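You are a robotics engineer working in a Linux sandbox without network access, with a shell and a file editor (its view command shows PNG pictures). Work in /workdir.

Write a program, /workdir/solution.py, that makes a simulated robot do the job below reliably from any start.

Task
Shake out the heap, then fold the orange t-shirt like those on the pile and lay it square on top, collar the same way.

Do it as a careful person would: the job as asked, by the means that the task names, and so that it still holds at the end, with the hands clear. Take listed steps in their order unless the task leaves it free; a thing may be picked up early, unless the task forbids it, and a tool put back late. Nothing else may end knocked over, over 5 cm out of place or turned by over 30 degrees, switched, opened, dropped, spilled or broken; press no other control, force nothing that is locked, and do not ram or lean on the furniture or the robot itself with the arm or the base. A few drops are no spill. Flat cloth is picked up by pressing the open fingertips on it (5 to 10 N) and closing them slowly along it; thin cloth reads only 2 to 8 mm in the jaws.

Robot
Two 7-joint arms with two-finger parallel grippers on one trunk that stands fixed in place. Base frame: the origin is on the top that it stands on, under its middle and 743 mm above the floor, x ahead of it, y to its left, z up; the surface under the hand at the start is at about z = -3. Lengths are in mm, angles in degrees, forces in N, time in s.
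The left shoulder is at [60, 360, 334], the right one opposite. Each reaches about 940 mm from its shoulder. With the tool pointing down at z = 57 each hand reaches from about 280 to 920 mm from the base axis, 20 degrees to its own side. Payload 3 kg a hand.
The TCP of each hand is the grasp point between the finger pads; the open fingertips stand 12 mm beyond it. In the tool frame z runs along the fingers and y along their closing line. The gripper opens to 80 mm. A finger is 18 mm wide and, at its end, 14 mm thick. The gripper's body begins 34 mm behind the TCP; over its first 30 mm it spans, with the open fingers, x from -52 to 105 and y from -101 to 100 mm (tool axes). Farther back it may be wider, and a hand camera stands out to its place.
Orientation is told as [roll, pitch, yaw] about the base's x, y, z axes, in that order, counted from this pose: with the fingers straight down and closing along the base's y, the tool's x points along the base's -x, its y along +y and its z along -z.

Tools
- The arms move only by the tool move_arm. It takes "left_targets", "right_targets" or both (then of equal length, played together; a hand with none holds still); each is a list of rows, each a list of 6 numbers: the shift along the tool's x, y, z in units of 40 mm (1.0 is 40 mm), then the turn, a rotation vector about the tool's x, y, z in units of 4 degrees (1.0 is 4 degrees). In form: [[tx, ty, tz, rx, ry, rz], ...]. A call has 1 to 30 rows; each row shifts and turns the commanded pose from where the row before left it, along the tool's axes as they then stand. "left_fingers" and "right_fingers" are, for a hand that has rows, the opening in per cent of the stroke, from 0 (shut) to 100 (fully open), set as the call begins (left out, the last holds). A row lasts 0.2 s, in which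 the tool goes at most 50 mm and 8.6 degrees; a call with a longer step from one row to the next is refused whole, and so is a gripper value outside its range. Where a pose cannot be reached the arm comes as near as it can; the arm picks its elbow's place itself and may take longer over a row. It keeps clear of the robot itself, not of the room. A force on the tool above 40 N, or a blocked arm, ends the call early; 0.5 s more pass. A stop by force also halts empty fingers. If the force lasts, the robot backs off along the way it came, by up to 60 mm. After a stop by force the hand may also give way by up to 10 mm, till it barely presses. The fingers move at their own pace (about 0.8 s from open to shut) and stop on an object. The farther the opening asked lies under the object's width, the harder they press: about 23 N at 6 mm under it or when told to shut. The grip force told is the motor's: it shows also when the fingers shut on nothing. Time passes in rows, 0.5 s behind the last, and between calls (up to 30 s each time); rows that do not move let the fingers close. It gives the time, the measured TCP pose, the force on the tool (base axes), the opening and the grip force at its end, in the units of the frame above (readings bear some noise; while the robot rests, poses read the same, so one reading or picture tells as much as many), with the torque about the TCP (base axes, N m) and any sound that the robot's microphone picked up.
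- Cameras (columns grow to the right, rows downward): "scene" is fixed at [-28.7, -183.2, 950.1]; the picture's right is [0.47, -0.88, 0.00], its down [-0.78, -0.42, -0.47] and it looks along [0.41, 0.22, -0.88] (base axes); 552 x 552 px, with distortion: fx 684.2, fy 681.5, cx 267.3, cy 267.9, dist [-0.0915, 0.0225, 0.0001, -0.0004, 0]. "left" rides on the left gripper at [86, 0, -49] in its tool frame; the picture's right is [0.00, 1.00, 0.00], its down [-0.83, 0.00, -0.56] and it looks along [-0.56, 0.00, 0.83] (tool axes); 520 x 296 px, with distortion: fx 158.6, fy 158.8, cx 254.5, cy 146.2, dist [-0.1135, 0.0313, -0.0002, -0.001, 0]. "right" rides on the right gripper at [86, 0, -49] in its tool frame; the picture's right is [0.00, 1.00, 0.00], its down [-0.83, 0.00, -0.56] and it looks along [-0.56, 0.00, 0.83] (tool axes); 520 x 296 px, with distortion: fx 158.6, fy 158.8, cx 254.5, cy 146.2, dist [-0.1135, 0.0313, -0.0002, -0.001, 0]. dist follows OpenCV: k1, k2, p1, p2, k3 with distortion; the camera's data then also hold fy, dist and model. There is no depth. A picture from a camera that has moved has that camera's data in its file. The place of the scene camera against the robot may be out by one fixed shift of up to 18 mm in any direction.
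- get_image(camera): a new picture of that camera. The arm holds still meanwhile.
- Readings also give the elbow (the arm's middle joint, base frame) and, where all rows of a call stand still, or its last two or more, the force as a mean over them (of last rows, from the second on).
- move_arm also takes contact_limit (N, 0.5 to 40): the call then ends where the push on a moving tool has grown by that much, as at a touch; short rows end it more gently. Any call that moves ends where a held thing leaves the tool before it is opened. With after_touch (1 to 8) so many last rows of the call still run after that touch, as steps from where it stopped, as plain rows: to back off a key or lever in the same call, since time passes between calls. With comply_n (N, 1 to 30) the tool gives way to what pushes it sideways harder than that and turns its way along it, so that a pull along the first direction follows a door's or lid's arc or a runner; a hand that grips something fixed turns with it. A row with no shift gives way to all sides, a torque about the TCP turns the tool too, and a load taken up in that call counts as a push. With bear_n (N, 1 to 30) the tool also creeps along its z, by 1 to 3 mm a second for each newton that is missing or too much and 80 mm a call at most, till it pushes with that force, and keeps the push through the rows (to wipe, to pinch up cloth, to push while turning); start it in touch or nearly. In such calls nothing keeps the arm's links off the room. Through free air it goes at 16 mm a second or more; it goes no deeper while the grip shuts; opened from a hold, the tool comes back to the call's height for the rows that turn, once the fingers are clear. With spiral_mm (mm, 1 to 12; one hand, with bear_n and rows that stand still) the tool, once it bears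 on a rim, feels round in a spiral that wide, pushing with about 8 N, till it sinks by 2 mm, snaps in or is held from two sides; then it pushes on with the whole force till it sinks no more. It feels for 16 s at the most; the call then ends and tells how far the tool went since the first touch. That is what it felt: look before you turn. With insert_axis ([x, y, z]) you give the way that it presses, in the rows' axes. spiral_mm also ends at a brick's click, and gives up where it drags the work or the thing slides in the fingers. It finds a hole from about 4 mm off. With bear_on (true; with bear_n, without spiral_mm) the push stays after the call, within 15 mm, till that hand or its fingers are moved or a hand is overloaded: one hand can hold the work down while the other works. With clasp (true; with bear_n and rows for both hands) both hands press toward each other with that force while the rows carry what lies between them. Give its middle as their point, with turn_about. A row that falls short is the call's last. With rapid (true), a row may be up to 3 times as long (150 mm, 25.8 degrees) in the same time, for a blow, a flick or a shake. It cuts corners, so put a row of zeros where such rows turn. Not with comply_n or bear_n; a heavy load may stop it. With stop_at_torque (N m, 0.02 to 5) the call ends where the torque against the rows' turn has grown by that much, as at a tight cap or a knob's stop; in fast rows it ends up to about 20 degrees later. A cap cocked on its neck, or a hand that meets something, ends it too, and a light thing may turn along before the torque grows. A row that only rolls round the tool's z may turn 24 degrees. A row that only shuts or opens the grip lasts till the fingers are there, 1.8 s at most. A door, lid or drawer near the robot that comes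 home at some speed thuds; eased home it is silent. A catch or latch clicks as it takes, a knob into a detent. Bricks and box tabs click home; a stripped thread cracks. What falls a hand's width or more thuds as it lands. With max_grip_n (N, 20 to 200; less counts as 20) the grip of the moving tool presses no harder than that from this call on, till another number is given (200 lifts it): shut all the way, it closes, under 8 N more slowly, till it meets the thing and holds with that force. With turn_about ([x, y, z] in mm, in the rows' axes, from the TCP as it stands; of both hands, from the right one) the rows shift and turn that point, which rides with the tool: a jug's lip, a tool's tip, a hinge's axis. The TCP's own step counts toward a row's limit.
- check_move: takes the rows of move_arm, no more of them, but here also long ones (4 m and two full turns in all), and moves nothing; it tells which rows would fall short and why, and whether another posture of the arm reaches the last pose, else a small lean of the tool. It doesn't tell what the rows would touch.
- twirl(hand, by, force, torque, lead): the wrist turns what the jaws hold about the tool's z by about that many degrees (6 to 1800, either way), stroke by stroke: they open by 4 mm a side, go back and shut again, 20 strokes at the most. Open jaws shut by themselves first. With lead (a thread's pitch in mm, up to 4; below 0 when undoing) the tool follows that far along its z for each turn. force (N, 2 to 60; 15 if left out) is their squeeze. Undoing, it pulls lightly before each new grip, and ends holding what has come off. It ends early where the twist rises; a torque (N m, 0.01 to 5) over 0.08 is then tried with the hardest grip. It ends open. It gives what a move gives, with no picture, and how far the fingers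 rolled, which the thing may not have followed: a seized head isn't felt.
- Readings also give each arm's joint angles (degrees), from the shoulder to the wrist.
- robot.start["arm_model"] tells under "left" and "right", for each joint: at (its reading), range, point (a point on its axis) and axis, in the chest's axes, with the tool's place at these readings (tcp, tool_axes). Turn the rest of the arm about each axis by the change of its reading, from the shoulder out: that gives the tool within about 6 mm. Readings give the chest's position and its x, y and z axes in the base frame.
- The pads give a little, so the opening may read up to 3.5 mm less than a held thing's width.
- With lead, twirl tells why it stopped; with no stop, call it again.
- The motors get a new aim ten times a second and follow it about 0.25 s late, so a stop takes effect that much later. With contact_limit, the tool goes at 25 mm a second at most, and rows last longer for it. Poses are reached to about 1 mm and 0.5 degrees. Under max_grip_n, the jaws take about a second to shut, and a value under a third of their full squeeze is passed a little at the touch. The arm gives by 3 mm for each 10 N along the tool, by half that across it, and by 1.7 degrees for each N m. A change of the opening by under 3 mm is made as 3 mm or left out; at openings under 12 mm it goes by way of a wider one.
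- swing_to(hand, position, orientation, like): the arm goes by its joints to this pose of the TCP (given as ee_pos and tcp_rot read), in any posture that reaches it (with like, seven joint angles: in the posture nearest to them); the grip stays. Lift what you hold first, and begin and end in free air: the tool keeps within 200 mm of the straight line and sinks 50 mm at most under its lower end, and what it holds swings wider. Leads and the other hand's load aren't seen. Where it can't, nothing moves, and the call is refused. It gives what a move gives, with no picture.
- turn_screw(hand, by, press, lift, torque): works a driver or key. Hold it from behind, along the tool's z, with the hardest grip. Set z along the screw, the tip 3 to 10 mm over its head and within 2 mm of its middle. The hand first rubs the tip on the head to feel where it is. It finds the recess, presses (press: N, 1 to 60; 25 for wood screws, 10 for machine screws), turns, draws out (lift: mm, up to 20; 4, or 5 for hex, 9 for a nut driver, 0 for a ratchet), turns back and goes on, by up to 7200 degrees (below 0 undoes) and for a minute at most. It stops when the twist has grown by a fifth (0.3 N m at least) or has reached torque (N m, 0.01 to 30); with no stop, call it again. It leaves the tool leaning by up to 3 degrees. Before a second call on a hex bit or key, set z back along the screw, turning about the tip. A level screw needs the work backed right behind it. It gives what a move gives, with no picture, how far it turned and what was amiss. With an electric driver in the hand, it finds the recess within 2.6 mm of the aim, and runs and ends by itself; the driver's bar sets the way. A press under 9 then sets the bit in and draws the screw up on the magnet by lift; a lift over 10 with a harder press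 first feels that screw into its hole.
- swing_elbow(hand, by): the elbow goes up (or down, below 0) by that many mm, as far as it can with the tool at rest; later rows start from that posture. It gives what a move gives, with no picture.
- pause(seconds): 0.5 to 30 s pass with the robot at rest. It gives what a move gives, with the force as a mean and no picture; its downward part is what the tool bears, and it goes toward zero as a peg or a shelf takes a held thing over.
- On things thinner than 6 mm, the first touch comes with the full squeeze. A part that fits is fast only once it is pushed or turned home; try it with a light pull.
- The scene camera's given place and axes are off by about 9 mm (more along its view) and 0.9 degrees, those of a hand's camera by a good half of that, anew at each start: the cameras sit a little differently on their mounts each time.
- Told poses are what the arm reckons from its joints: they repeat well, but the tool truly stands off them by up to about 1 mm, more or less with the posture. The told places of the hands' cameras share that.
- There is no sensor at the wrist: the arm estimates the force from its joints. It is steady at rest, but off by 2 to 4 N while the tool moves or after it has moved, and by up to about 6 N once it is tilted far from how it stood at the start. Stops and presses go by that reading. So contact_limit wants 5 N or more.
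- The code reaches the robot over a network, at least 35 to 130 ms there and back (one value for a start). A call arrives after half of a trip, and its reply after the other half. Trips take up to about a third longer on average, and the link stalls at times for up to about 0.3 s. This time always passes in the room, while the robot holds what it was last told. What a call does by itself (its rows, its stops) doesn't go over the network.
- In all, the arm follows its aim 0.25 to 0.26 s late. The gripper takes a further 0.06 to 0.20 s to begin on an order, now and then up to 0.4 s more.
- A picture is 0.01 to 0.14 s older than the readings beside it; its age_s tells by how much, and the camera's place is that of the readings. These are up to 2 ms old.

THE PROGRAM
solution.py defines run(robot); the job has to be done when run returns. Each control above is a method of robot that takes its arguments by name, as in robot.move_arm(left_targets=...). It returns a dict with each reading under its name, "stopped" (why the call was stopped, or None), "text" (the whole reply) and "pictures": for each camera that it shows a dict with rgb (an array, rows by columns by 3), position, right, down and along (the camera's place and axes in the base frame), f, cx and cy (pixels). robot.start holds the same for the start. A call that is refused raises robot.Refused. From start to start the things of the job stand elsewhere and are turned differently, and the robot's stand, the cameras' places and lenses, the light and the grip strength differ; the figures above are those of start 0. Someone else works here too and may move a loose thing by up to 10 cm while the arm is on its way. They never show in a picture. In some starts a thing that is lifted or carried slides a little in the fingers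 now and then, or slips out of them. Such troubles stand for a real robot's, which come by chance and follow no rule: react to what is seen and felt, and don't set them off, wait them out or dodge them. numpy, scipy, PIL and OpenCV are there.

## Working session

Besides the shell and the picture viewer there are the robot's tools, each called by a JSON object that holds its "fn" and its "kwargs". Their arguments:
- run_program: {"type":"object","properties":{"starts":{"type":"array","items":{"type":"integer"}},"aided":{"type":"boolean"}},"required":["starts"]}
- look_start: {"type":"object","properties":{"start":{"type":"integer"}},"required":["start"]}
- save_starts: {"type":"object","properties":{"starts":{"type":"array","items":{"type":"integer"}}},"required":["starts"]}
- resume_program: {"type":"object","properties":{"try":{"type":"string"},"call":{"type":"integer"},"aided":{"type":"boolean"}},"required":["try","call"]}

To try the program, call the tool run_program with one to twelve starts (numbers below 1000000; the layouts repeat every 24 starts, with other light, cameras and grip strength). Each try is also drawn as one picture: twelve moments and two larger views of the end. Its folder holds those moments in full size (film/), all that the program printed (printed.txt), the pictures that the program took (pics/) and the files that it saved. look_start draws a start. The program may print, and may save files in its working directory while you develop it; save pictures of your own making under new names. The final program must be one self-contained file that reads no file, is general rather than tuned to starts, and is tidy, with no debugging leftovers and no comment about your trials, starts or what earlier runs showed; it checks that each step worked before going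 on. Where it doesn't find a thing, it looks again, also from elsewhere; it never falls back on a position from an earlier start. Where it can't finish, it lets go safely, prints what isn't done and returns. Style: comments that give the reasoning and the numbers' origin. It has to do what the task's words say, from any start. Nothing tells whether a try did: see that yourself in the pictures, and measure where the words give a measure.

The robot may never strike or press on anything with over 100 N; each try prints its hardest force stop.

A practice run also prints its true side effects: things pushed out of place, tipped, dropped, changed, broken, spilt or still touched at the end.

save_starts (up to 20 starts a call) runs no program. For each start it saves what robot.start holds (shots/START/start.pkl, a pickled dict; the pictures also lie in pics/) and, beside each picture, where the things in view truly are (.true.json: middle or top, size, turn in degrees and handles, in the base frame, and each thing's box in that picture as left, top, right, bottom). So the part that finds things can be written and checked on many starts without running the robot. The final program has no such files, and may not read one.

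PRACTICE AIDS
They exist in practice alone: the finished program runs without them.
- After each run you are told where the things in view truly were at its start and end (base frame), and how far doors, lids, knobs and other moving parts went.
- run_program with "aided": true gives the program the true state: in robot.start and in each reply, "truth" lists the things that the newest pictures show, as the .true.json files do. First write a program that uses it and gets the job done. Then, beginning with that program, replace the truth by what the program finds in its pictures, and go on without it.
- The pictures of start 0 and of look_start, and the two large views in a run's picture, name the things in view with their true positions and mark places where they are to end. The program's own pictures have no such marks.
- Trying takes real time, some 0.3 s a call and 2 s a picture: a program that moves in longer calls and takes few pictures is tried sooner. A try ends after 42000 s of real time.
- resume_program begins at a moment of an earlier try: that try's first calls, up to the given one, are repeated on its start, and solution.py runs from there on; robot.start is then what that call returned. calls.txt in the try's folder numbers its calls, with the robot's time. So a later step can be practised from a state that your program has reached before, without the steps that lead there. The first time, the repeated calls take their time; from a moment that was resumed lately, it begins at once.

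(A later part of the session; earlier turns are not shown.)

```bash
cd /workdir && python3 - <<'EOF'
import sys; sys.path.insert(0,'dev')
from ed import *
sub(A,"WRIST_SPAN = (195, 708) ","WRIST_SPAN = (210, 712) ")
sub(A,"[[0, 0, 25, 60], [30, 0, 100, 45], [-25, 0, 100, 45], [-80, 0, 100, 45]]","[[0, 0, 25, 45], [30, 0, 100, 30], [-25, 0, 100, 30], [-80, 0, 100, 30]]")
sub(A,"(elbow + share * (shoulder - elbow), 100)","(elbow + share * (shoulder - elbow), 112)")
sub(A,"elbow.shape), 90)","elbow.shape), 100)")
sub(A,"def arm_shape(",'''def leaned(hand, way):
    """The way with the hand leant about its closing line, where upright it would barely reach."""
    radius = norm(way[..., :2] - SHOULDER[hand][:2]) - WRIST_OFFSET
    height = way[..., 2] + HAND_LENGTH - SHOULDER[hand][2]
    least = np.sqrt(np.maximum((WRIST_SPAN[0] + 30) ** 2 - np.maximum(height, 0) ** 2, 0))
    most = np.sqrt(np.maximum((WRIST_SPAN[1] - 25) ** 2 - height ** 2, 0))
    outward = np.cos(np.radians(way[..., 3] - bearing(hand, way)))
    lean = (np.clip(radius, least, most) - radius) / HAND_LENGTH * outward / np.maximum(outward ** 2, 0.3)
    # Leant farther, the camera or the hand's body would come near the table.
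    return pose(way[..., :2], way[..., 2], way[..., 3], np.clip(np.degrees(lean), -14, 25), way[..., 5])


def arm_shape(''')
open(P,'w').write('''# ---------------------------------------------------------------- planning

AMPLE = 30                        # more room than this is no better
OVERHANG = 35                     # so much cloth may hang over the table's edge
FINGER_ROOM = 32                  # open fingers need flat table this far round the TCP
ROBOT_FEET = (box(-100, 135, 275, 445), box(-100, 135, -445, -275), 57 * heading(np.arange(0, 360, 30)))
FOOT_PLATES = (box(-110, 160, 260, 460), box(-110, 160, -460, -260))      # thin: cloth may lie on them


def hold(points, z, angle, tilt=0):
    """Poses for two hands at points to the left and right of a heading, closing along it.

    The cameras point away from each other. A positive tilt points the fingertips ahead.
    """
    sides = np.array([1, -1])
    z, angle, tilt = (np.asarray(v, float)[..., None] for v in (z, angle, tilt))
    return pose(points, z, angle - 90 * sides, 0, tilt * sides)


def pinch_at(left, right):
    """A series of one hold, on the table, closing across the line between its points."""
    points = np.array([left, right], float)
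    return hold(points, 12, angle_of(points[0] - points[1]) - 90)[None]


def abreast(middle, angle, span):
    return np.asarray(middle)[..., None, :] + left_of(heading(angle))[..., None, :] * [[span / 2], [-span / 2]]


def manned(holds, count=2):
    """The ways for each choice of hands that could go through a series of holds."""
    for hands in (HANDS, HANDS[::-1]):
        ways = [(hand, leaned(hand, unwound(hand, holds[..., side, :]))) for side, hand in enumerate(hands)]
        yield from map(dict, itertools.combinations(ways, count))


def margin_parked(ways):
    """The margin of the ways, with a hand that has none parked."""
    return margin({hand: ways.get(hand, PARKED[hand][None]) for hand in HANDS})


def in_places(local, places):
    """Points or poses of a local frame in the base frame, for each [x, y, angle] of that frame."""
    places = places.reshape((-1,) + (1,) * (local.ndim - 1) + (3,))
    ahead = heading(places[..., 2])
    xy = places[..., :2] + local[..., :1] * ahead + local[..., 1:2] * left_of(ahead)
    return xy if local.shape[-1] == 2 else pose(xy, local[..., 2], local[..., 3] + places[..., 2], 0, local[..., 5])


def probes_of(outline):
    edge = outline_points(outline, 30)
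    return np.vstack([outline, edge, (edge[::2] + edge.mean(0)) / 2])


class Room:
    """Where on the table cloth can lie and be pinched. A merit is the least room left, in mm."""

    def __init__(self, table, pile):
        grid = self.grid = Grid(table.origin, 790, 8)
        on_table = depth_in_box(table.to_local(grid.xy), TABLE_SIZE)
        things = grid.fill(*ROBOT_FEET, pile.to_base(PILE_OUTLINE))
        self.for_cloth = np.float32(np.minimum(on_table + OVERHANG, -grid.depth_in(things)))
        self.for_fingers = np.minimum(on_table, -grid.depth_in(things | grid.fill(*FOOT_PLATES))) - FINGER_ROOM

    def lying(self, outline, places):
        return self.grid.sample(self.for_cloth, in_places(probes_of(outline), places)).min(-1)

    def holding(self, holds, places):
        holds = in_places(holds, places)
        return np.minimum(self.grid.sample(self.for_fingers, holds[:, 0, :, :2]).min(-1),
                          np.max([margin(ways) for ways in manned(holds)], axis=0))

    def places(self, outline, later):
        """For each heading, the best frames [x, y, angle] to lay an outline in, and their merits.

        later(places) gives the merits of what is to be done with the cloth there.
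        """
        grid, angles, rooms = self.grid, np.arange(0, 360, 10), []
        for angle in angles:
            cells = np.int32(np.round(Frame((0, 0), angle).to_base(probes_of(outline)) / grid.cell))
            kernel = np.zeros((2 * abs(cells).max() + 1,) * 2, np.uint8)
            kernel[tuple(cells.T + abs(cells).max())] = 1
            rooms.append(cv2.erode(self.for_cloth, kernel, borderValue=-999))
        turn, row, column = np.nonzero(rooms > np.minimum(np.max(rooms) - 50, 0))
        dice = np.random.default_rng(0)
        fresh = dice.permutation(np.column_stack([grid.xy[row, column], angles[turn]]))[:1500]
        places, merits = np.zeros((0, 3)), np.zeros(0)
        for spread in (20, 10, 0):
            rated = np.minimum(np.minimum(self.lying(outline, fresh), later(fresh)), AMPLE)
            places, merits = np.vstack([places, fresh]), np.append(merits, rated)
            order, sector = np.argsort(-merits), places[:, 2] % 360 // 10
            keep = np.concatenate([order[sector[order] == k][:4] for k in range(36)])
            keep = keep[merits[keep] > merits.max() - 60]
            places, merits = places[keep], merits[keep]
            fresh = dice.choice(places, 600) + spread * dice.normal(size=(600, 3)) * [1, 1, 0.3]
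        return places, merits


DRAG = 40                         # hanging cloth is dragged so far as it is laid, to draw it out


def lay_plans(points, angle, middle, length, places, merits, table_z):
    """Scored ways that take the cloth up at one or two points, let it hang and lay it down.

    A place is where the hands let go and the heading on which they get there. The ways' poses
    are the pinch, five up to where the cloth hangs, where its tail touches, and three down.
    """
    start, span = points.mean(0), norm(points[0] - points[-1])
    hang = places[:, :2] - (length + DRAG) * heading(places[:, 2])
    # It is first peeled up toward its own middle, so that it isn't dragged over anything.
    share = np.array([0, 0, 0.25, 0.5, 0.75, 1, 1, 1, 1, 1])
    xy = (start + middle) / 2 + share[:, None] * (hang - (start + middle) / 2)[:, None]
    xy[:, 0] = start
    xy[:, -3:] += np.array([0.5, 0.85, 1])[:, None] * (places[:, :2] - hang)[:, None]
    top = length + PILE_HEIGHT + 25
    z = table_z + np.array([15, 0.55 * top, 0.8 * top, 0.95 * top, top, top,
                            *np.interp((0, 0.5, 0.85, 1), (0, 1), (length + 15, 28))])
    plans = []
    for turn in ((places[:, 2] - angle) % 360 - extra for extra in (0, 360)):
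        angles = angle + share * turn[:, None]
        for ways in manned(hold(abreast(xy, angles, span), z, angles), len(points)):
            at_pinch = margin_parked({hand: way[0, :1] for hand, way in ways.items()})
            if at_pinch > -20:
                reach = margin_parked({hand: way[:, 1:] for hand, way in ways.items()})
                scores = np.minimum(merits, 2 * reach) + min(at_pinch, 15) - abs(turn) / 20
                plans += [(scores[k], {hand: way[k] for hand, way in ways.items()})
                          for k in np.argsort(-scores)[:3] if reach[k] > -15]
    return plans


# The folds, in the frame of the flat shirt: each side in over the back, then the hem up to
# the collar. The creases bulge by a few millimetres, which gives the pile's size.
FOLD_WIDTH = PILE_SIZE[1] - 10
FOLD_X = NECK[0] - (PILE_SIZE[0] - 12)
SIDE_GRIPS = np.array([HEM + [20, -15], (CUFF_LOW + 2 * CUFF_HIGH) / 3 - [0, 18]])
SLIDES = (0, 50, 100, 150)


def fold_holds(points, crease, angle, table_z, slide=0, count=7):
    """Holds that take two points over a crease through a given place, toward a heading.

    With a slide, they first draw the whole shirt that far the other way.
    """
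    ahead = heading(angle)
    points = points[np.argsort(-points @ left_of(ahead))]
    radius = (crease - points) @ ahead
    swung = np.linspace(0, 1, count)
    xy = points + ((1 - np.cos(np.pi * swung))[:, None] * radius - slide)[..., None] * ahead
    holds = hold(xy, table_z + 24 + 6 * swung, angle)
    # The arc is flatter than a circle, so that the flap stays slack and doesn't lift the rest.
    holds[..., 2] += 0.7 * np.sin(np.pi * swung)[:, None] * radius
    return np.vstack([hold(points, table_z + 15, angle)[None], holds])


def folding_merits(room, places):
    """For a flat shirt at these places, the merits of folding it by (first side, slide)."""
    merits = {}
    for side, slide in itertools.product((1, -1), SLIDES):
        slid = places + np.column_stack([side * slide * left_of(heading(places[:, 2])), 0 * places[:, 2]])
        first, second = (fold_holds(SIDE_GRIPS * [1, s], (0, s * FOLD_WIDTH / 2), -90 * s, 0, by, 2)
                         for s, by in ((side, slide), (-side, 0)))
        merits[side, slide] = np.min([
            room.holding(first, places), room.holding(second[1:], slid),
            room.lying(np.minimum(SHIRT, [999, FOLD_WIDTH / 2 + 40]) * [1, side], slid),
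            room.holding(fold_holds(both_sides([15, 78]), (FOLD_X, 0), 0, 0, 0, 2)[1:], slid)], axis=0) - slide / 25
    return merits


''')
sub(V,"PILE_HEIGHT = 40\n","PILE_OUTLINE = box(-122, 134, -116, 116)      # with the shirt below, which lies a little askew\nPILE_HEIGHT = 40\n")
sub(S,"pile.to_base(box(-0.5, 0.55, -0.55, 0.55) * PILE_SIZE)","pile.to_base(PILE_OUTLINE)")
sub('dev/t5.py',"""    P,M=places_for(SHIRT,nominal_folds(),tb,pile)
    P0,M0=places_for(SHIRT,[],tb,pile)""","""    R=Room(tb,pile); P,M=R.places(SHIRT,lambda p:np.max(list(folding_merits(R,p).values()),0))
    fm=folding_merits(R,P[M.argmax()][None]); o=max(fm,key=fm.get)""")
sub('dev/t5.py',"' room',M0.max().round()","o")
EOF
bash dev/build.sh; python3 dev/t5.py
```

```text
 0   132    0   3   6 -23  24  27  11  -4   8 -19  11  30 (1, 100) 2.8
 1   144  -32 -27  -1 -34  -8   0 -29 -25 -10 -18  -7   3 (1, 100) 2.5
 2   140   30  17   9 -27  26  24  26  16  12 -22  -2  30 (1, 100) 2.4
 3   144  -36 -12   3 -21   4  -4 -40 -16 -12 -26   3  -2 (-1, 50) 2.5
 4   144  -45 -37 -19 -22 -10 -16 -46 -33 -24 -20  -3 -14 (1, 100) 2.5
 5   130   12  30  11 -29  17   8   3  30  30   .  10   3 (-1, 100) 2.6
 6   144  -46 -41 -32 -21  -8  -8 -50 -44 -25 -34 -13 -12 (-1, 50) 2.7
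 7   142  -16  -4   3 -32   3   9   1 -11  -3 -18   0 -11 (-1, 50) 2.6
 8   129   -3   . -48 -34   3 -27 -21 -42 -15 -24 -31   2 (-1, 50) 2.6
 9   128   -5 -55 -50 -34   0 -28 -29 -42 -17 -23 -38  -1 (-1, 100) 2.6
10   144  -22 -15   3 -27   2 -11 -28  -9  -6 -25   0  -5 (-1, 100) 2.6
11   138   30  30  18 -27  16  15  30  30  30 -24   9  16 (-1, 150) 2.6
12   144  -42 -50  -7 -33 -29 -35 -47 -33 -34 -32  -6 -27 (1, 50) 2.6
13   144  -42 -33 -18 -25  -7 -18 -49 -38  -1 -20  -6 -19 (1, 50) 2.6
14   126   -6  23  14 -26  -1  -2  -9  13  12 -33   8  -8 (-1, 150) 2.6
15   127    7  30  10 -25   8   4   8  30  26 -28  10   3 (-1, 100) 2.6
16   128    1  30  14 -25  11   1   2  30  29 -25   8   4 (-1, 100) 2.6
17   130   23  30  10 -21  11  13  17  30  27   .   7  11 (-1, 50) 2.6
18   143   15  30  13 -19  10   9   6  30  26 -28  10  10 (-1, 100) 2.6
19   144  -14 -42  -3 -32  -8 -19 -30 -48  -9 -19 -24  -9 (-1, 100) 2.6
20   129    9 -28 -21 -29   2 -19  -9 -31 -11 -19 -20  14 (1, 50) 2.6
21   136   10  10   2 -31  23   5 -11 -15  -8 -21   0  17 (-1, 100) 2.6
22   136   18  30  14 -22  16   5  14  30  26 -29   8   6 (-1, 100) 2.6
23   138  -11   0  -8 -21 -15  13  -5 -17 -12 -34  -1 -40 (1, 50) 2.7
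```

View /workdir/view/a.jpg

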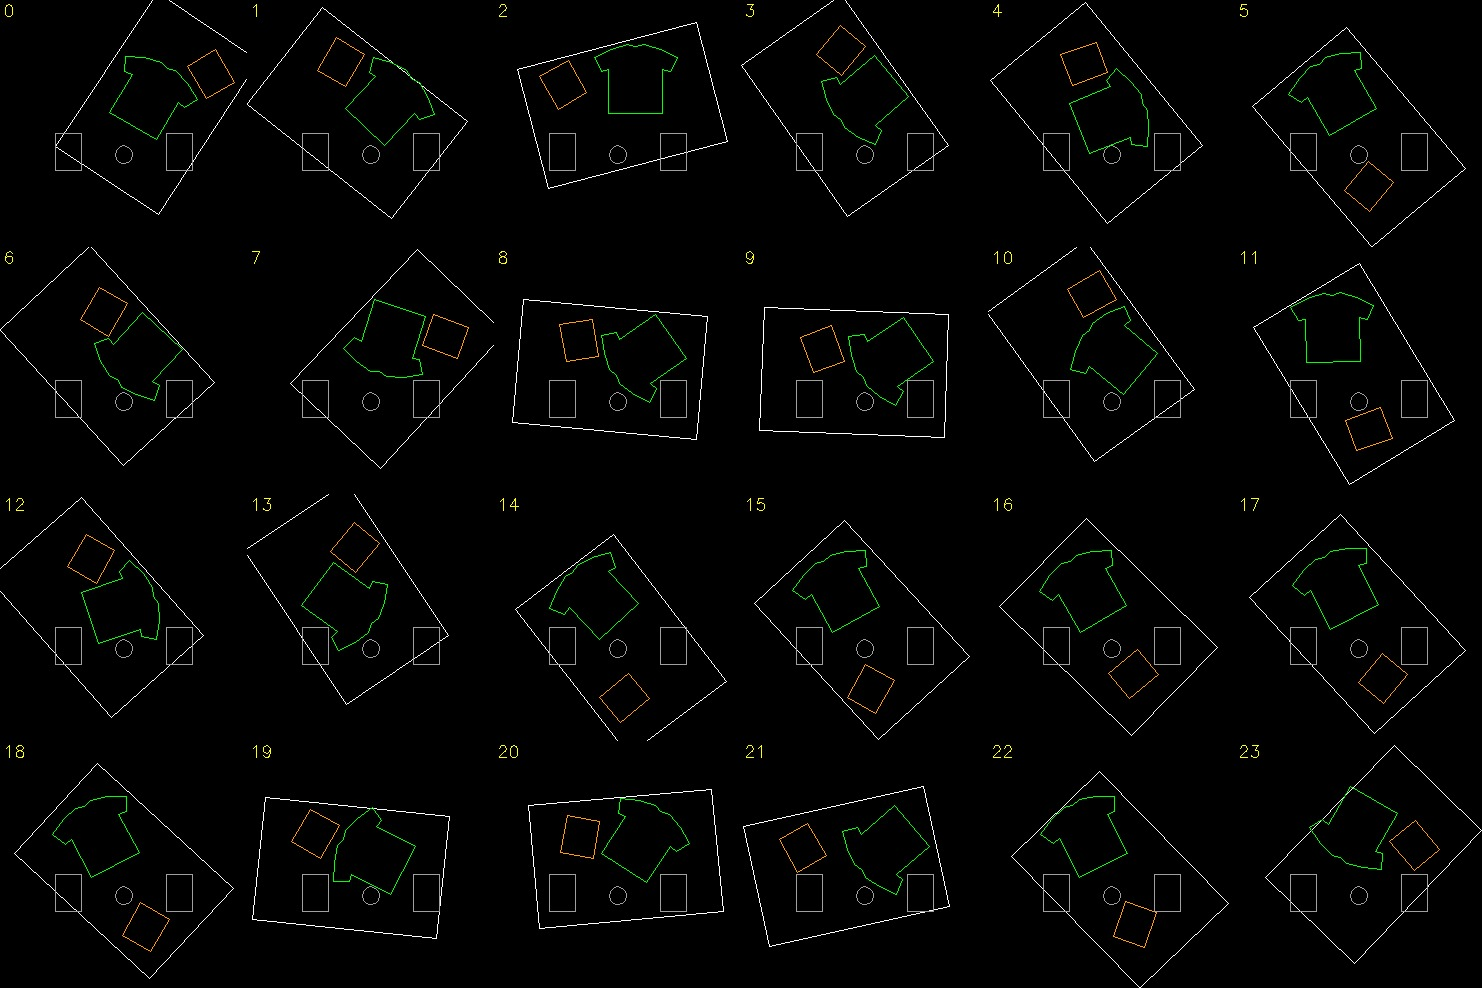

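```bash
cd /workdir && ls && wc -l src/*.py dev/*.py && cat src/10_base.py src/20_arms.py
```

```text
__pycache__
dev
pics
runs
shots
solution.py
src
start0
view
   119 src/10_base.py
   215 src/20_arms.py
   197 src/30_vision.py
   146 src/35_shirt.py
   168 src/40_plan.py
   156 src/50_job.py
    18 dev/col.py
    19 dev/e1.py
    50 dev/e2.py
    22 dev/e3.py
    27 dev/e4.py
    40 dev/e5.py
     5 dev/ed.py
    32 dev/fake.py
    25 dev/fing.py
    27 dev/geo.py
    38 dev/hook.py
    60 dev/lib0.py
    20 dev/mos.py
    22 dev/sheet.py
    40 dev/show.py
  1001 dev/sol.py
    27 dev/t1.py
    25 dev/t2.py
    26 dev/t3.py
    11 dev/t4.py
    17 dev/t5.py
    17 dev/t6.py
     7 dev/t7.py
    31 dev/t8.py
    17 dev/tile.py
  2625 total
"""Shake out a crumpled t-shirt, fold it like those on the pile and lay it on top.

Lengths are in mm, angles in degrees, forces in N; places are in the base frame.
"""
import functools
import itertools

import cv2
import numpy as np
from scipy import ndimage, optimize
from scipy.spatial import cKDTree
from scipy.spatial.transform import Rotation

HANDS = ("left", "right")
SIDE = {"left": 1, "right": -1}
OTHER = {"left": "right", "right": "left"}


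class Trouble(Exception):
    """A step did not work; the job looks at the shirt again and goes on from there."""


# ---------------------------------------------------------------- plane geometry

def norm(v):
    return np.linalg.norm(v, axis=-1)


def unit(v):
    v = np.asarray(v, float)
    return v / np.maximum(norm(v), 1e-9)[..., None]


def heading(angle):
    return np.stack([np.cos(np.radians(angle)), np.sin(np.radians(angle))], -1)


def angle_of(v):
    return np.degrees(np.arctan2(v[..., 1], v[..., 0]))


def wrap(angle):
    return (angle + 180) % 360 - 180


def left_of(v):
    return np.stack([-v[..., 1], v[..., 0]], -1)


def box(x0, x1, y0, y1):
    return np.array([[x0, y0], [x1, y0], [x1, y1], [x0, y1]], float)


def outline_points(polygon, spacing):
    """Points at even spacing round a closed polygon."""
    ring = np.vstack([polygon, polygon[:1]])
    run = np.concatenate([[0], np.cumsum(norm(np.diff(ring, axis=0)))])
    marks = np.arange(0, run[-1], spacing)
    return np.stack([np.interp(marks, run, ring[:, k]) for k in (0, 1)], -1)


class Frame:
    """A place and heading on the table. For a shirt, x runs from hem to collar."""

    def __init__(self, origin, angle):
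        self.origin, self.angle = np.array(origin, float), float(angle)
        self.x = heading(angle)
        self.y = left_of(self.x)

    def to_base(self, local):
        return self.origin + np.asarray(local, float) @ np.array([self.x, self.y])

    def to_local(self, xy):
        return (np.asarray(xy, float) - self.origin) @ np.array([self.x, self.y]).T


class Grid:
    """A square top-down map; rows run along the base's x, columns along its y."""

    def __init__(self, centre, reach, cell):
        self.cell = cell
        self.corner = np.asarray(centre, float) - reach
        self.shape = (int(2 * reach / cell) + 1,) * 2
        self.xy = self.corner + cell * np.moveaxis(np.indices(self.shape), 0, -1)

    def index(self, xy):
        return (np.asarray(xy, float) - self.corner) / self.cell

    def sample(self, values, xy):
        where = np.moveaxis(self.index(np.atleast_2d(xy)), -1, 0)
        return ndimage.map_coordinates(values, where, order=1, mode="nearest", output=float)

    def fill(self, *polygons):
        mask = np.zeros(self.shape, np.uint8)
        for polygon in polygons:
            cv2.fillPoly(mask, [np.int32(self.index(polygon)[:, ::-1] * 16)], 1, shift=4)
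        return mask > 0

    def depth_in(self, mask):
        """Distance to the mask's edge: positive inside it, negative outside."""
        inside, outside = (cv2.distanceTransform(np.uint8(m), cv2.DIST_L2, 5) for m in (mask, ~mask))
        return np.where(mask, inside - 0.5, 0.5 - outside) * self.cell

    def outline(self, mask):
        rings = cv2.findContours(np.uint8(mask), cv2.RETR_EXTERNAL, cv2.CHAIN_APPROX_NONE)[0]
        return self.corner + self.cell * max(rings, key=cv2.contourArea)[:, 0, ::-1]


def largest_part(mask):
    labels, count = ndimage.label(mask)
    return labels == 1 + np.bincount(labels.ravel())[1:].argmax() if count else mask


def opened(mask, size):
    """The mask without what is thinner than size cells."""
    disc = cv2.getStructuringElement(cv2.MORPH_ELLIPSE, (size, size))
    return cv2.morphologyEx(np.uint8(mask), cv2.MORPH_OPEN, disc) > 0


# ---------------------------------------------------------------- the arms' shape and reach

# A pose is [x, y, z, yaw, pitch, roll] of the TCP. At yaw 0 the fingers close along y and the
# camera is on the -x side; a positive pitch leans the hand away from its camera. A way is an
# array of poses, and "ways" holds one for each hand that moves.
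SHOULDER = {hand: np.array([60.0, 360 * SIDE[hand], 334]) for hand in HANDS}
UPPER_ARM, FOREARM, WRIST_OFFSET, HAND_LENGTH = 327, 393, 88, 207     # from the arm model
WRIST_SPAN = (210, 712)           # shoulder to wrist, with the elbow at the ends of its range
JOINT_RANGE = 164                 # of the first and the last joint, either way from its middle
FINGERTIP = 12                    # beyond the TCP
STROKE = 80

# Balls [x, y, z, radius] that cover a hand (tool frame) and the mast between the arms.
HAND_BALLS = np.array([[0, 0, -5, 35], [0, -65, -70, 45], [0, 65, -70, 45], [0, 0, -70, 52],
                       [80, 0, -60, 35], [0, 0, -140, 55], [0, 0, -220, 60]], float)
MAST_BALLS = np.array([[0, 0, 25, 45], [30, 0, 100, 30], [-25, 0, 100, 30], [-80, 0, 100, 30]]
                      + [[-0.2 * (z - 110), 0, z, 30] for z in range(170, 900, 60)], float)


def pose(xy, z, yaw, pitch=0, roll=0):
    xy = np.asarray(xy, float)
    return np.stack(np.broadcast_arrays(xy[..., 0], xy[..., 1], z, yaw, pitch, roll), -1)


def raised(poses, by):
    return poses + np.array([0, 0, by, 0, 0, 0])


def tool_axes(poses):
    turns = Rotation.from_euler("ZYX", poses.reshape(-1, 6)[:, 3:], degrees=True)
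    return (turns.as_matrix() * [-1, 1, -1]).reshape(poses.shape[:-1] + (3, 3))


def bearing(hand, poses):
    return angle_of(poses[..., :2] - SHOULDER[hand][:2])


def wrist_turn(hand, poses):
    """How far the last joint stands from the middle of its range, which is at -45."""
    return poses[..., 3] - bearing(hand, poses) + 45 * SIDE[hand]


def unwound(hand, way):
    """The way with whole turns taken off its yaw, so that it begins in the wrist's range."""
    way = np.array(way, float, ndmin=2)
    way[..., 3] -= 360 * np.round(wrist_turn(hand, way[..., :1, :]) / 360)
    return way


def leaned(hand, way):
    """The way with the hand leant about its closing line, where upright it would barely reach."""
    radius = norm(way[..., :2] - SHOULDER[hand][:2]) - WRIST_OFFSET
    height = way[..., 2] + HAND_LENGTH - SHOULDER[hand][2]
    least = np.sqrt(np.maximum((WRIST_SPAN[0] + 30) ** 2 - np.maximum(height, 0) ** 2, 0))
    most = np.sqrt(np.maximum((WRIST_SPAN[1] - 25) ** 2 - height ** 2, 0))
    outward = np.cos(np.radians(way[..., 3] - bearing(hand, way)))
    lean = (np.clip(radius, least, most) - radius) / HAND_LENGTH * outward / np.maximum(outward ** 2, 0.3)
    # Leant farther, the camera or the hand's body would come near the table.
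    return pose(way[..., :2], way[..., 2], way[..., 3], np.clip(np.degrees(lean), -14, 25), way[..., 5])


def arm_shape(hand, poses):
    """Balls that cover the arm with its elbow up, and how far it is from its joints' ends."""
    axes, shoulder, up = tool_axes(poses), SHOULDER[hand], np.array([0, 0, 1.0])
    along_tool = axes[..., 2]
    flange = poses[..., :3] - HAND_LENGTH * along_tool
    back = (shoulder - flange) * [1, 1, 0]
    wrist = flange + WRIST_OFFSET * unit(back - along_tool * (back * along_tool).sum(-1, keepdims=True))
    span, out = norm(wrist - shoulder)[..., None], unit(wrist - shoulder)
    foot = (span ** 2 + UPPER_ARM ** 2 - FOREARM ** 2) / (2 * span)
    rise = np.sqrt(np.maximum(UPPER_ARM ** 2 - foot ** 2, 0))
    elbow = shoulder + foot * out + rise * unit(up - out * out[..., 2:])

    balls = [(poses[..., :3] + axes @ ball[:3], ball[3]) for ball in HAND_BALLS]
    balls += [(wrist + share * (elbow - wrist), 70) for share in (0, 0.25, 0.5, 0.75)]
    balls += [(elbow + share * (shoulder - elbow), 112) for share in (0, 0.5, 1)]
    balls += [(np.broadcast_to(shoulder - drop * up, elbow.shape), 100) for drop in (140, 280)]
    turn = np.maximum(abs(wrist_turn(hand, poses)), abs(bearing(hand, poses)))
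    # A hand that is low has to come down past the shoulder's height, where the span is least.
    least_span = norm(np.maximum(wrist - shoulder, [-np.inf, -np.inf, 0]))
    slack = np.min([least_span - WRIST_SPAN[0], WRIST_SPAN[1] - span[..., 0],
                    4 * (JOINT_RANGE - 3 - turn)], axis=0)          # a degree counts as 4 mm
    return (np.stack([b[0] for b in balls], -2), np.array([b[1] for b in balls])), slack


def gap(first, second):
    """The least distance between two sets of balls."""
    a, b = np.float32(first[0]), np.float32(second[0])
    squares = (a * a).sum(-1)[..., None] + (b * b).sum(-1)[..., None, :] - 2 * a @ np.swapaxes(b, -1, -2)
    return (np.sqrt(np.abs(squares)) - np.float32(first[1][:, None] + second[1])).min((-1, -2))


def margin(ways):
    """How far the arms keep from their joints' ends, the mast and each other along the ways."""
    shapes, slacks = zip(*(arm_shape(hand, way) for hand, way in ways.items()))
    gaps = [gap(shape, (MAST_BALLS[:, :3], MAST_BALLS[:, 3])) for shape in shapes]
    gaps += [gap((at[..., :7, :], radii[:7]), (at[..., -4:, :], radii[-4:])) for at, radii in shapes]
    gaps += [gap(*shapes)] if len(shapes) == 2 else []
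    return functools.reduce(np.minimum, gaps + list(slacks)).min(-1)


def swing(hand, start, goal, count=12):
    """A way that swings about the arm's own foot and keeps high for most of its length."""
    share = np.linspace(0, 1, count + 1)[1:]
    way, foot = start + share[:, None] * (goal - start), SHOULDER[hand][:2]
    radius = np.interp(share, (0, 1), (norm(start[:2] - foot), norm(goal[:2] - foot)))
    angle = np.interp(share, (0, 1), (bearing(hand, start), bearing(hand, goal)))
    way[:, :2] = foot + radius[:, None] * heading(angle)
    way[:, 2] = start[2] + (goal[2] - start[2]) * (share ** 2 if goal[2] < start[2] else share * (2 - share))
    return way


# ---------------------------------------------------------------- moving

PARKED = {hand: pose((400, 480 * SIDE[hand]), 400, 0) for hand in HANDS}
ROW_TIME = 0.2
BRISK, CALM, GENTLE = 235, 150, 80        # speeds in mm/s
EMPTY_JAWS = 1.2                          # cloth reads 2 mm or more


class Arms:
    """Both arms, moved through poses in the base frame."""

    def __init__(self, robot):
        self.robot, self.reading = robot, robot.start

    def pose(self, hand):
        return unwound(hand, [*self.reading[hand + "_ee_pos"], *self.reading[hand + "_tcp_rot"][::-1]])[0]

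    def force(self, hand):
        return np.array(self.reading[hand + "_contact_force"])

    def opening(self, hand):
        return self.reading[hand + "_gripper_width"]

    def rows(self, hand, way):
        """The tool's own steps that lead from where it is through these poses."""
        way = np.vstack([self.pose(hand), way])
        axes = tool_axes(way)
        shifts = np.einsum("nij,ni->nj", axes[:-1], np.diff(way[:, :3], axis=0))
        turns = Rotation.from_matrix(np.swapaxes(axes[:-1], 1, 2) @ axes[1:]).as_rotvec(degrees=True)
        return np.hstack([shifts / 40, turns / 4]).round(5).tolist()

    def play(self, rows, opening=None, **options):
        """Run rows of any number. Gives the reason of a stop, if contact_limit asks for one."""
        for first in range(0, max(map(len, rows.values())), 30):
            call = {hand + "_targets": steps[first:first + 30] for hand, steps in rows.items()}
            if opening is not None:
                call.update({hand + "_fingers": 100 * opening / STROKE for hand in rows})
            try:
                self.reading = self.robot.move_arm(**call, **options)
            except self.robot.Refused as refusal:
                raise Trouble(f"a move was refused: {refusal}")
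            if self.reading["stopped"]:
                if "contact_limit" in options:
                    return self.reading["stopped"]
                raise Trouble(self.reading["stopped"])

    def stay(self, hands, opening=None):
        """Come to rest, or let the fingers go to an opening."""
        self.play({hand: [[0] * 6] for hand in hands}, opening)

    def follow(self, ways, speeds=BRISK, opening=None, **options):
        """Go straight from pose to pose, all hands in step, with a speed for each leg or for all."""
        ways = {hand: np.vstack([self.pose(hand), way]) for hand, way in ways.items()}
        legs = np.array([np.diff(way, axis=0) for way in ways.values()])
        # A row may turn by a degree for each 6 mm that it may go.
        lengths = np.maximum(norm(legs[..., :3]), 6 * norm(legs[..., 3:])).max(0)
        counts = np.maximum(np.ceil(lengths / (ROW_TIME * np.asarray(speeds))), 1).astype(int)
        marks = np.concatenate([leg + np.arange(1, n + 1) / n for leg, n in enumerate(counts)])
        rows = {hand: self.rows(hand, np.transpose([np.interp(marks, range(len(way)), v) for v in way.T]))
                for hand, way in ways.items()}
        stop = self.play(rows, opening, **options)
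        for hand, way in ways.items():
            if not stop and norm(self.pose(hand)[:3] - way[-1, :3]) > 30:
                raise Trouble(f"the {hand} hand fell short of its aim")
        return stop

    def touch(self, goals):
        """Lower each hand toward its pose till it meets something. Gives the forces before."""
        free, goals = {hand: self.force(hand)[2] for hand in goals}, dict(goals)
        while goals and (stop := self.follow(goals, 20, contact_limit=6)):
            goals = {hand: goal for hand, goal in goals.items() if f"({OTHER[hand]} hand)" in stop}
        return free

    def press(self, free, force):
        """Sink or rise till each hand presses with about this force; it gives 0.3 mm a newton."""
        for _ in range(5):
            lacking = {hand: force - (self.force(hand)[2] - free[hand]) for hand in free}
            if max(map(abs, lacking.values())) < 3:
                break
            self.play({hand: [[0, 0, 0.35 * lack / 40, 0, 0, 0]] for hand, lack in lacking.items()})

    def travel(self, goals, opening=None):
        """Take empty hands to these poses through free air: together, or one after the other."""
        now = {hand: self.pose(hand) for hand in HANDS}
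        goals = {**now, **{hand: unwound(hand, goal)[0] for hand, goal in goals.items()}}
        routes = [[goals]] + [[{**now, hand: goals[hand]}, goals] for hand in HANDS]
        routes += [[{**now, hand: PARKED[hand]}, {**goals, hand: PARKED[hand]}, goals] for hand in HANDS]

        def ways_of(route):
            legs = []
            for a, b in zip([now] + route, route):
                length = max(max(1.2 * norm((b[h] - a[h])[:3]), 6 * norm((b[h] - a[h])[3:])) for h in HANDS)
                legs.append({h: swing(h, a[h], b[h], int(length / 85) + 1) for h in HANDS})
            return {hand: np.vstack([leg[hand] for leg in legs]) for hand in HANDS}

        ends = margin({hand: np.array([now[hand], goals[hand]]) for hand in HANDS})
        for needed in (min(ends - 3, 25), min(ends - 3, 0)):
            for ways in map(ways_of, routes):
                if margin(ways) >= needed:
                    return self.follow(ways, BRISK, opening)
        raise Trouble("the arms are in each other's way")
```

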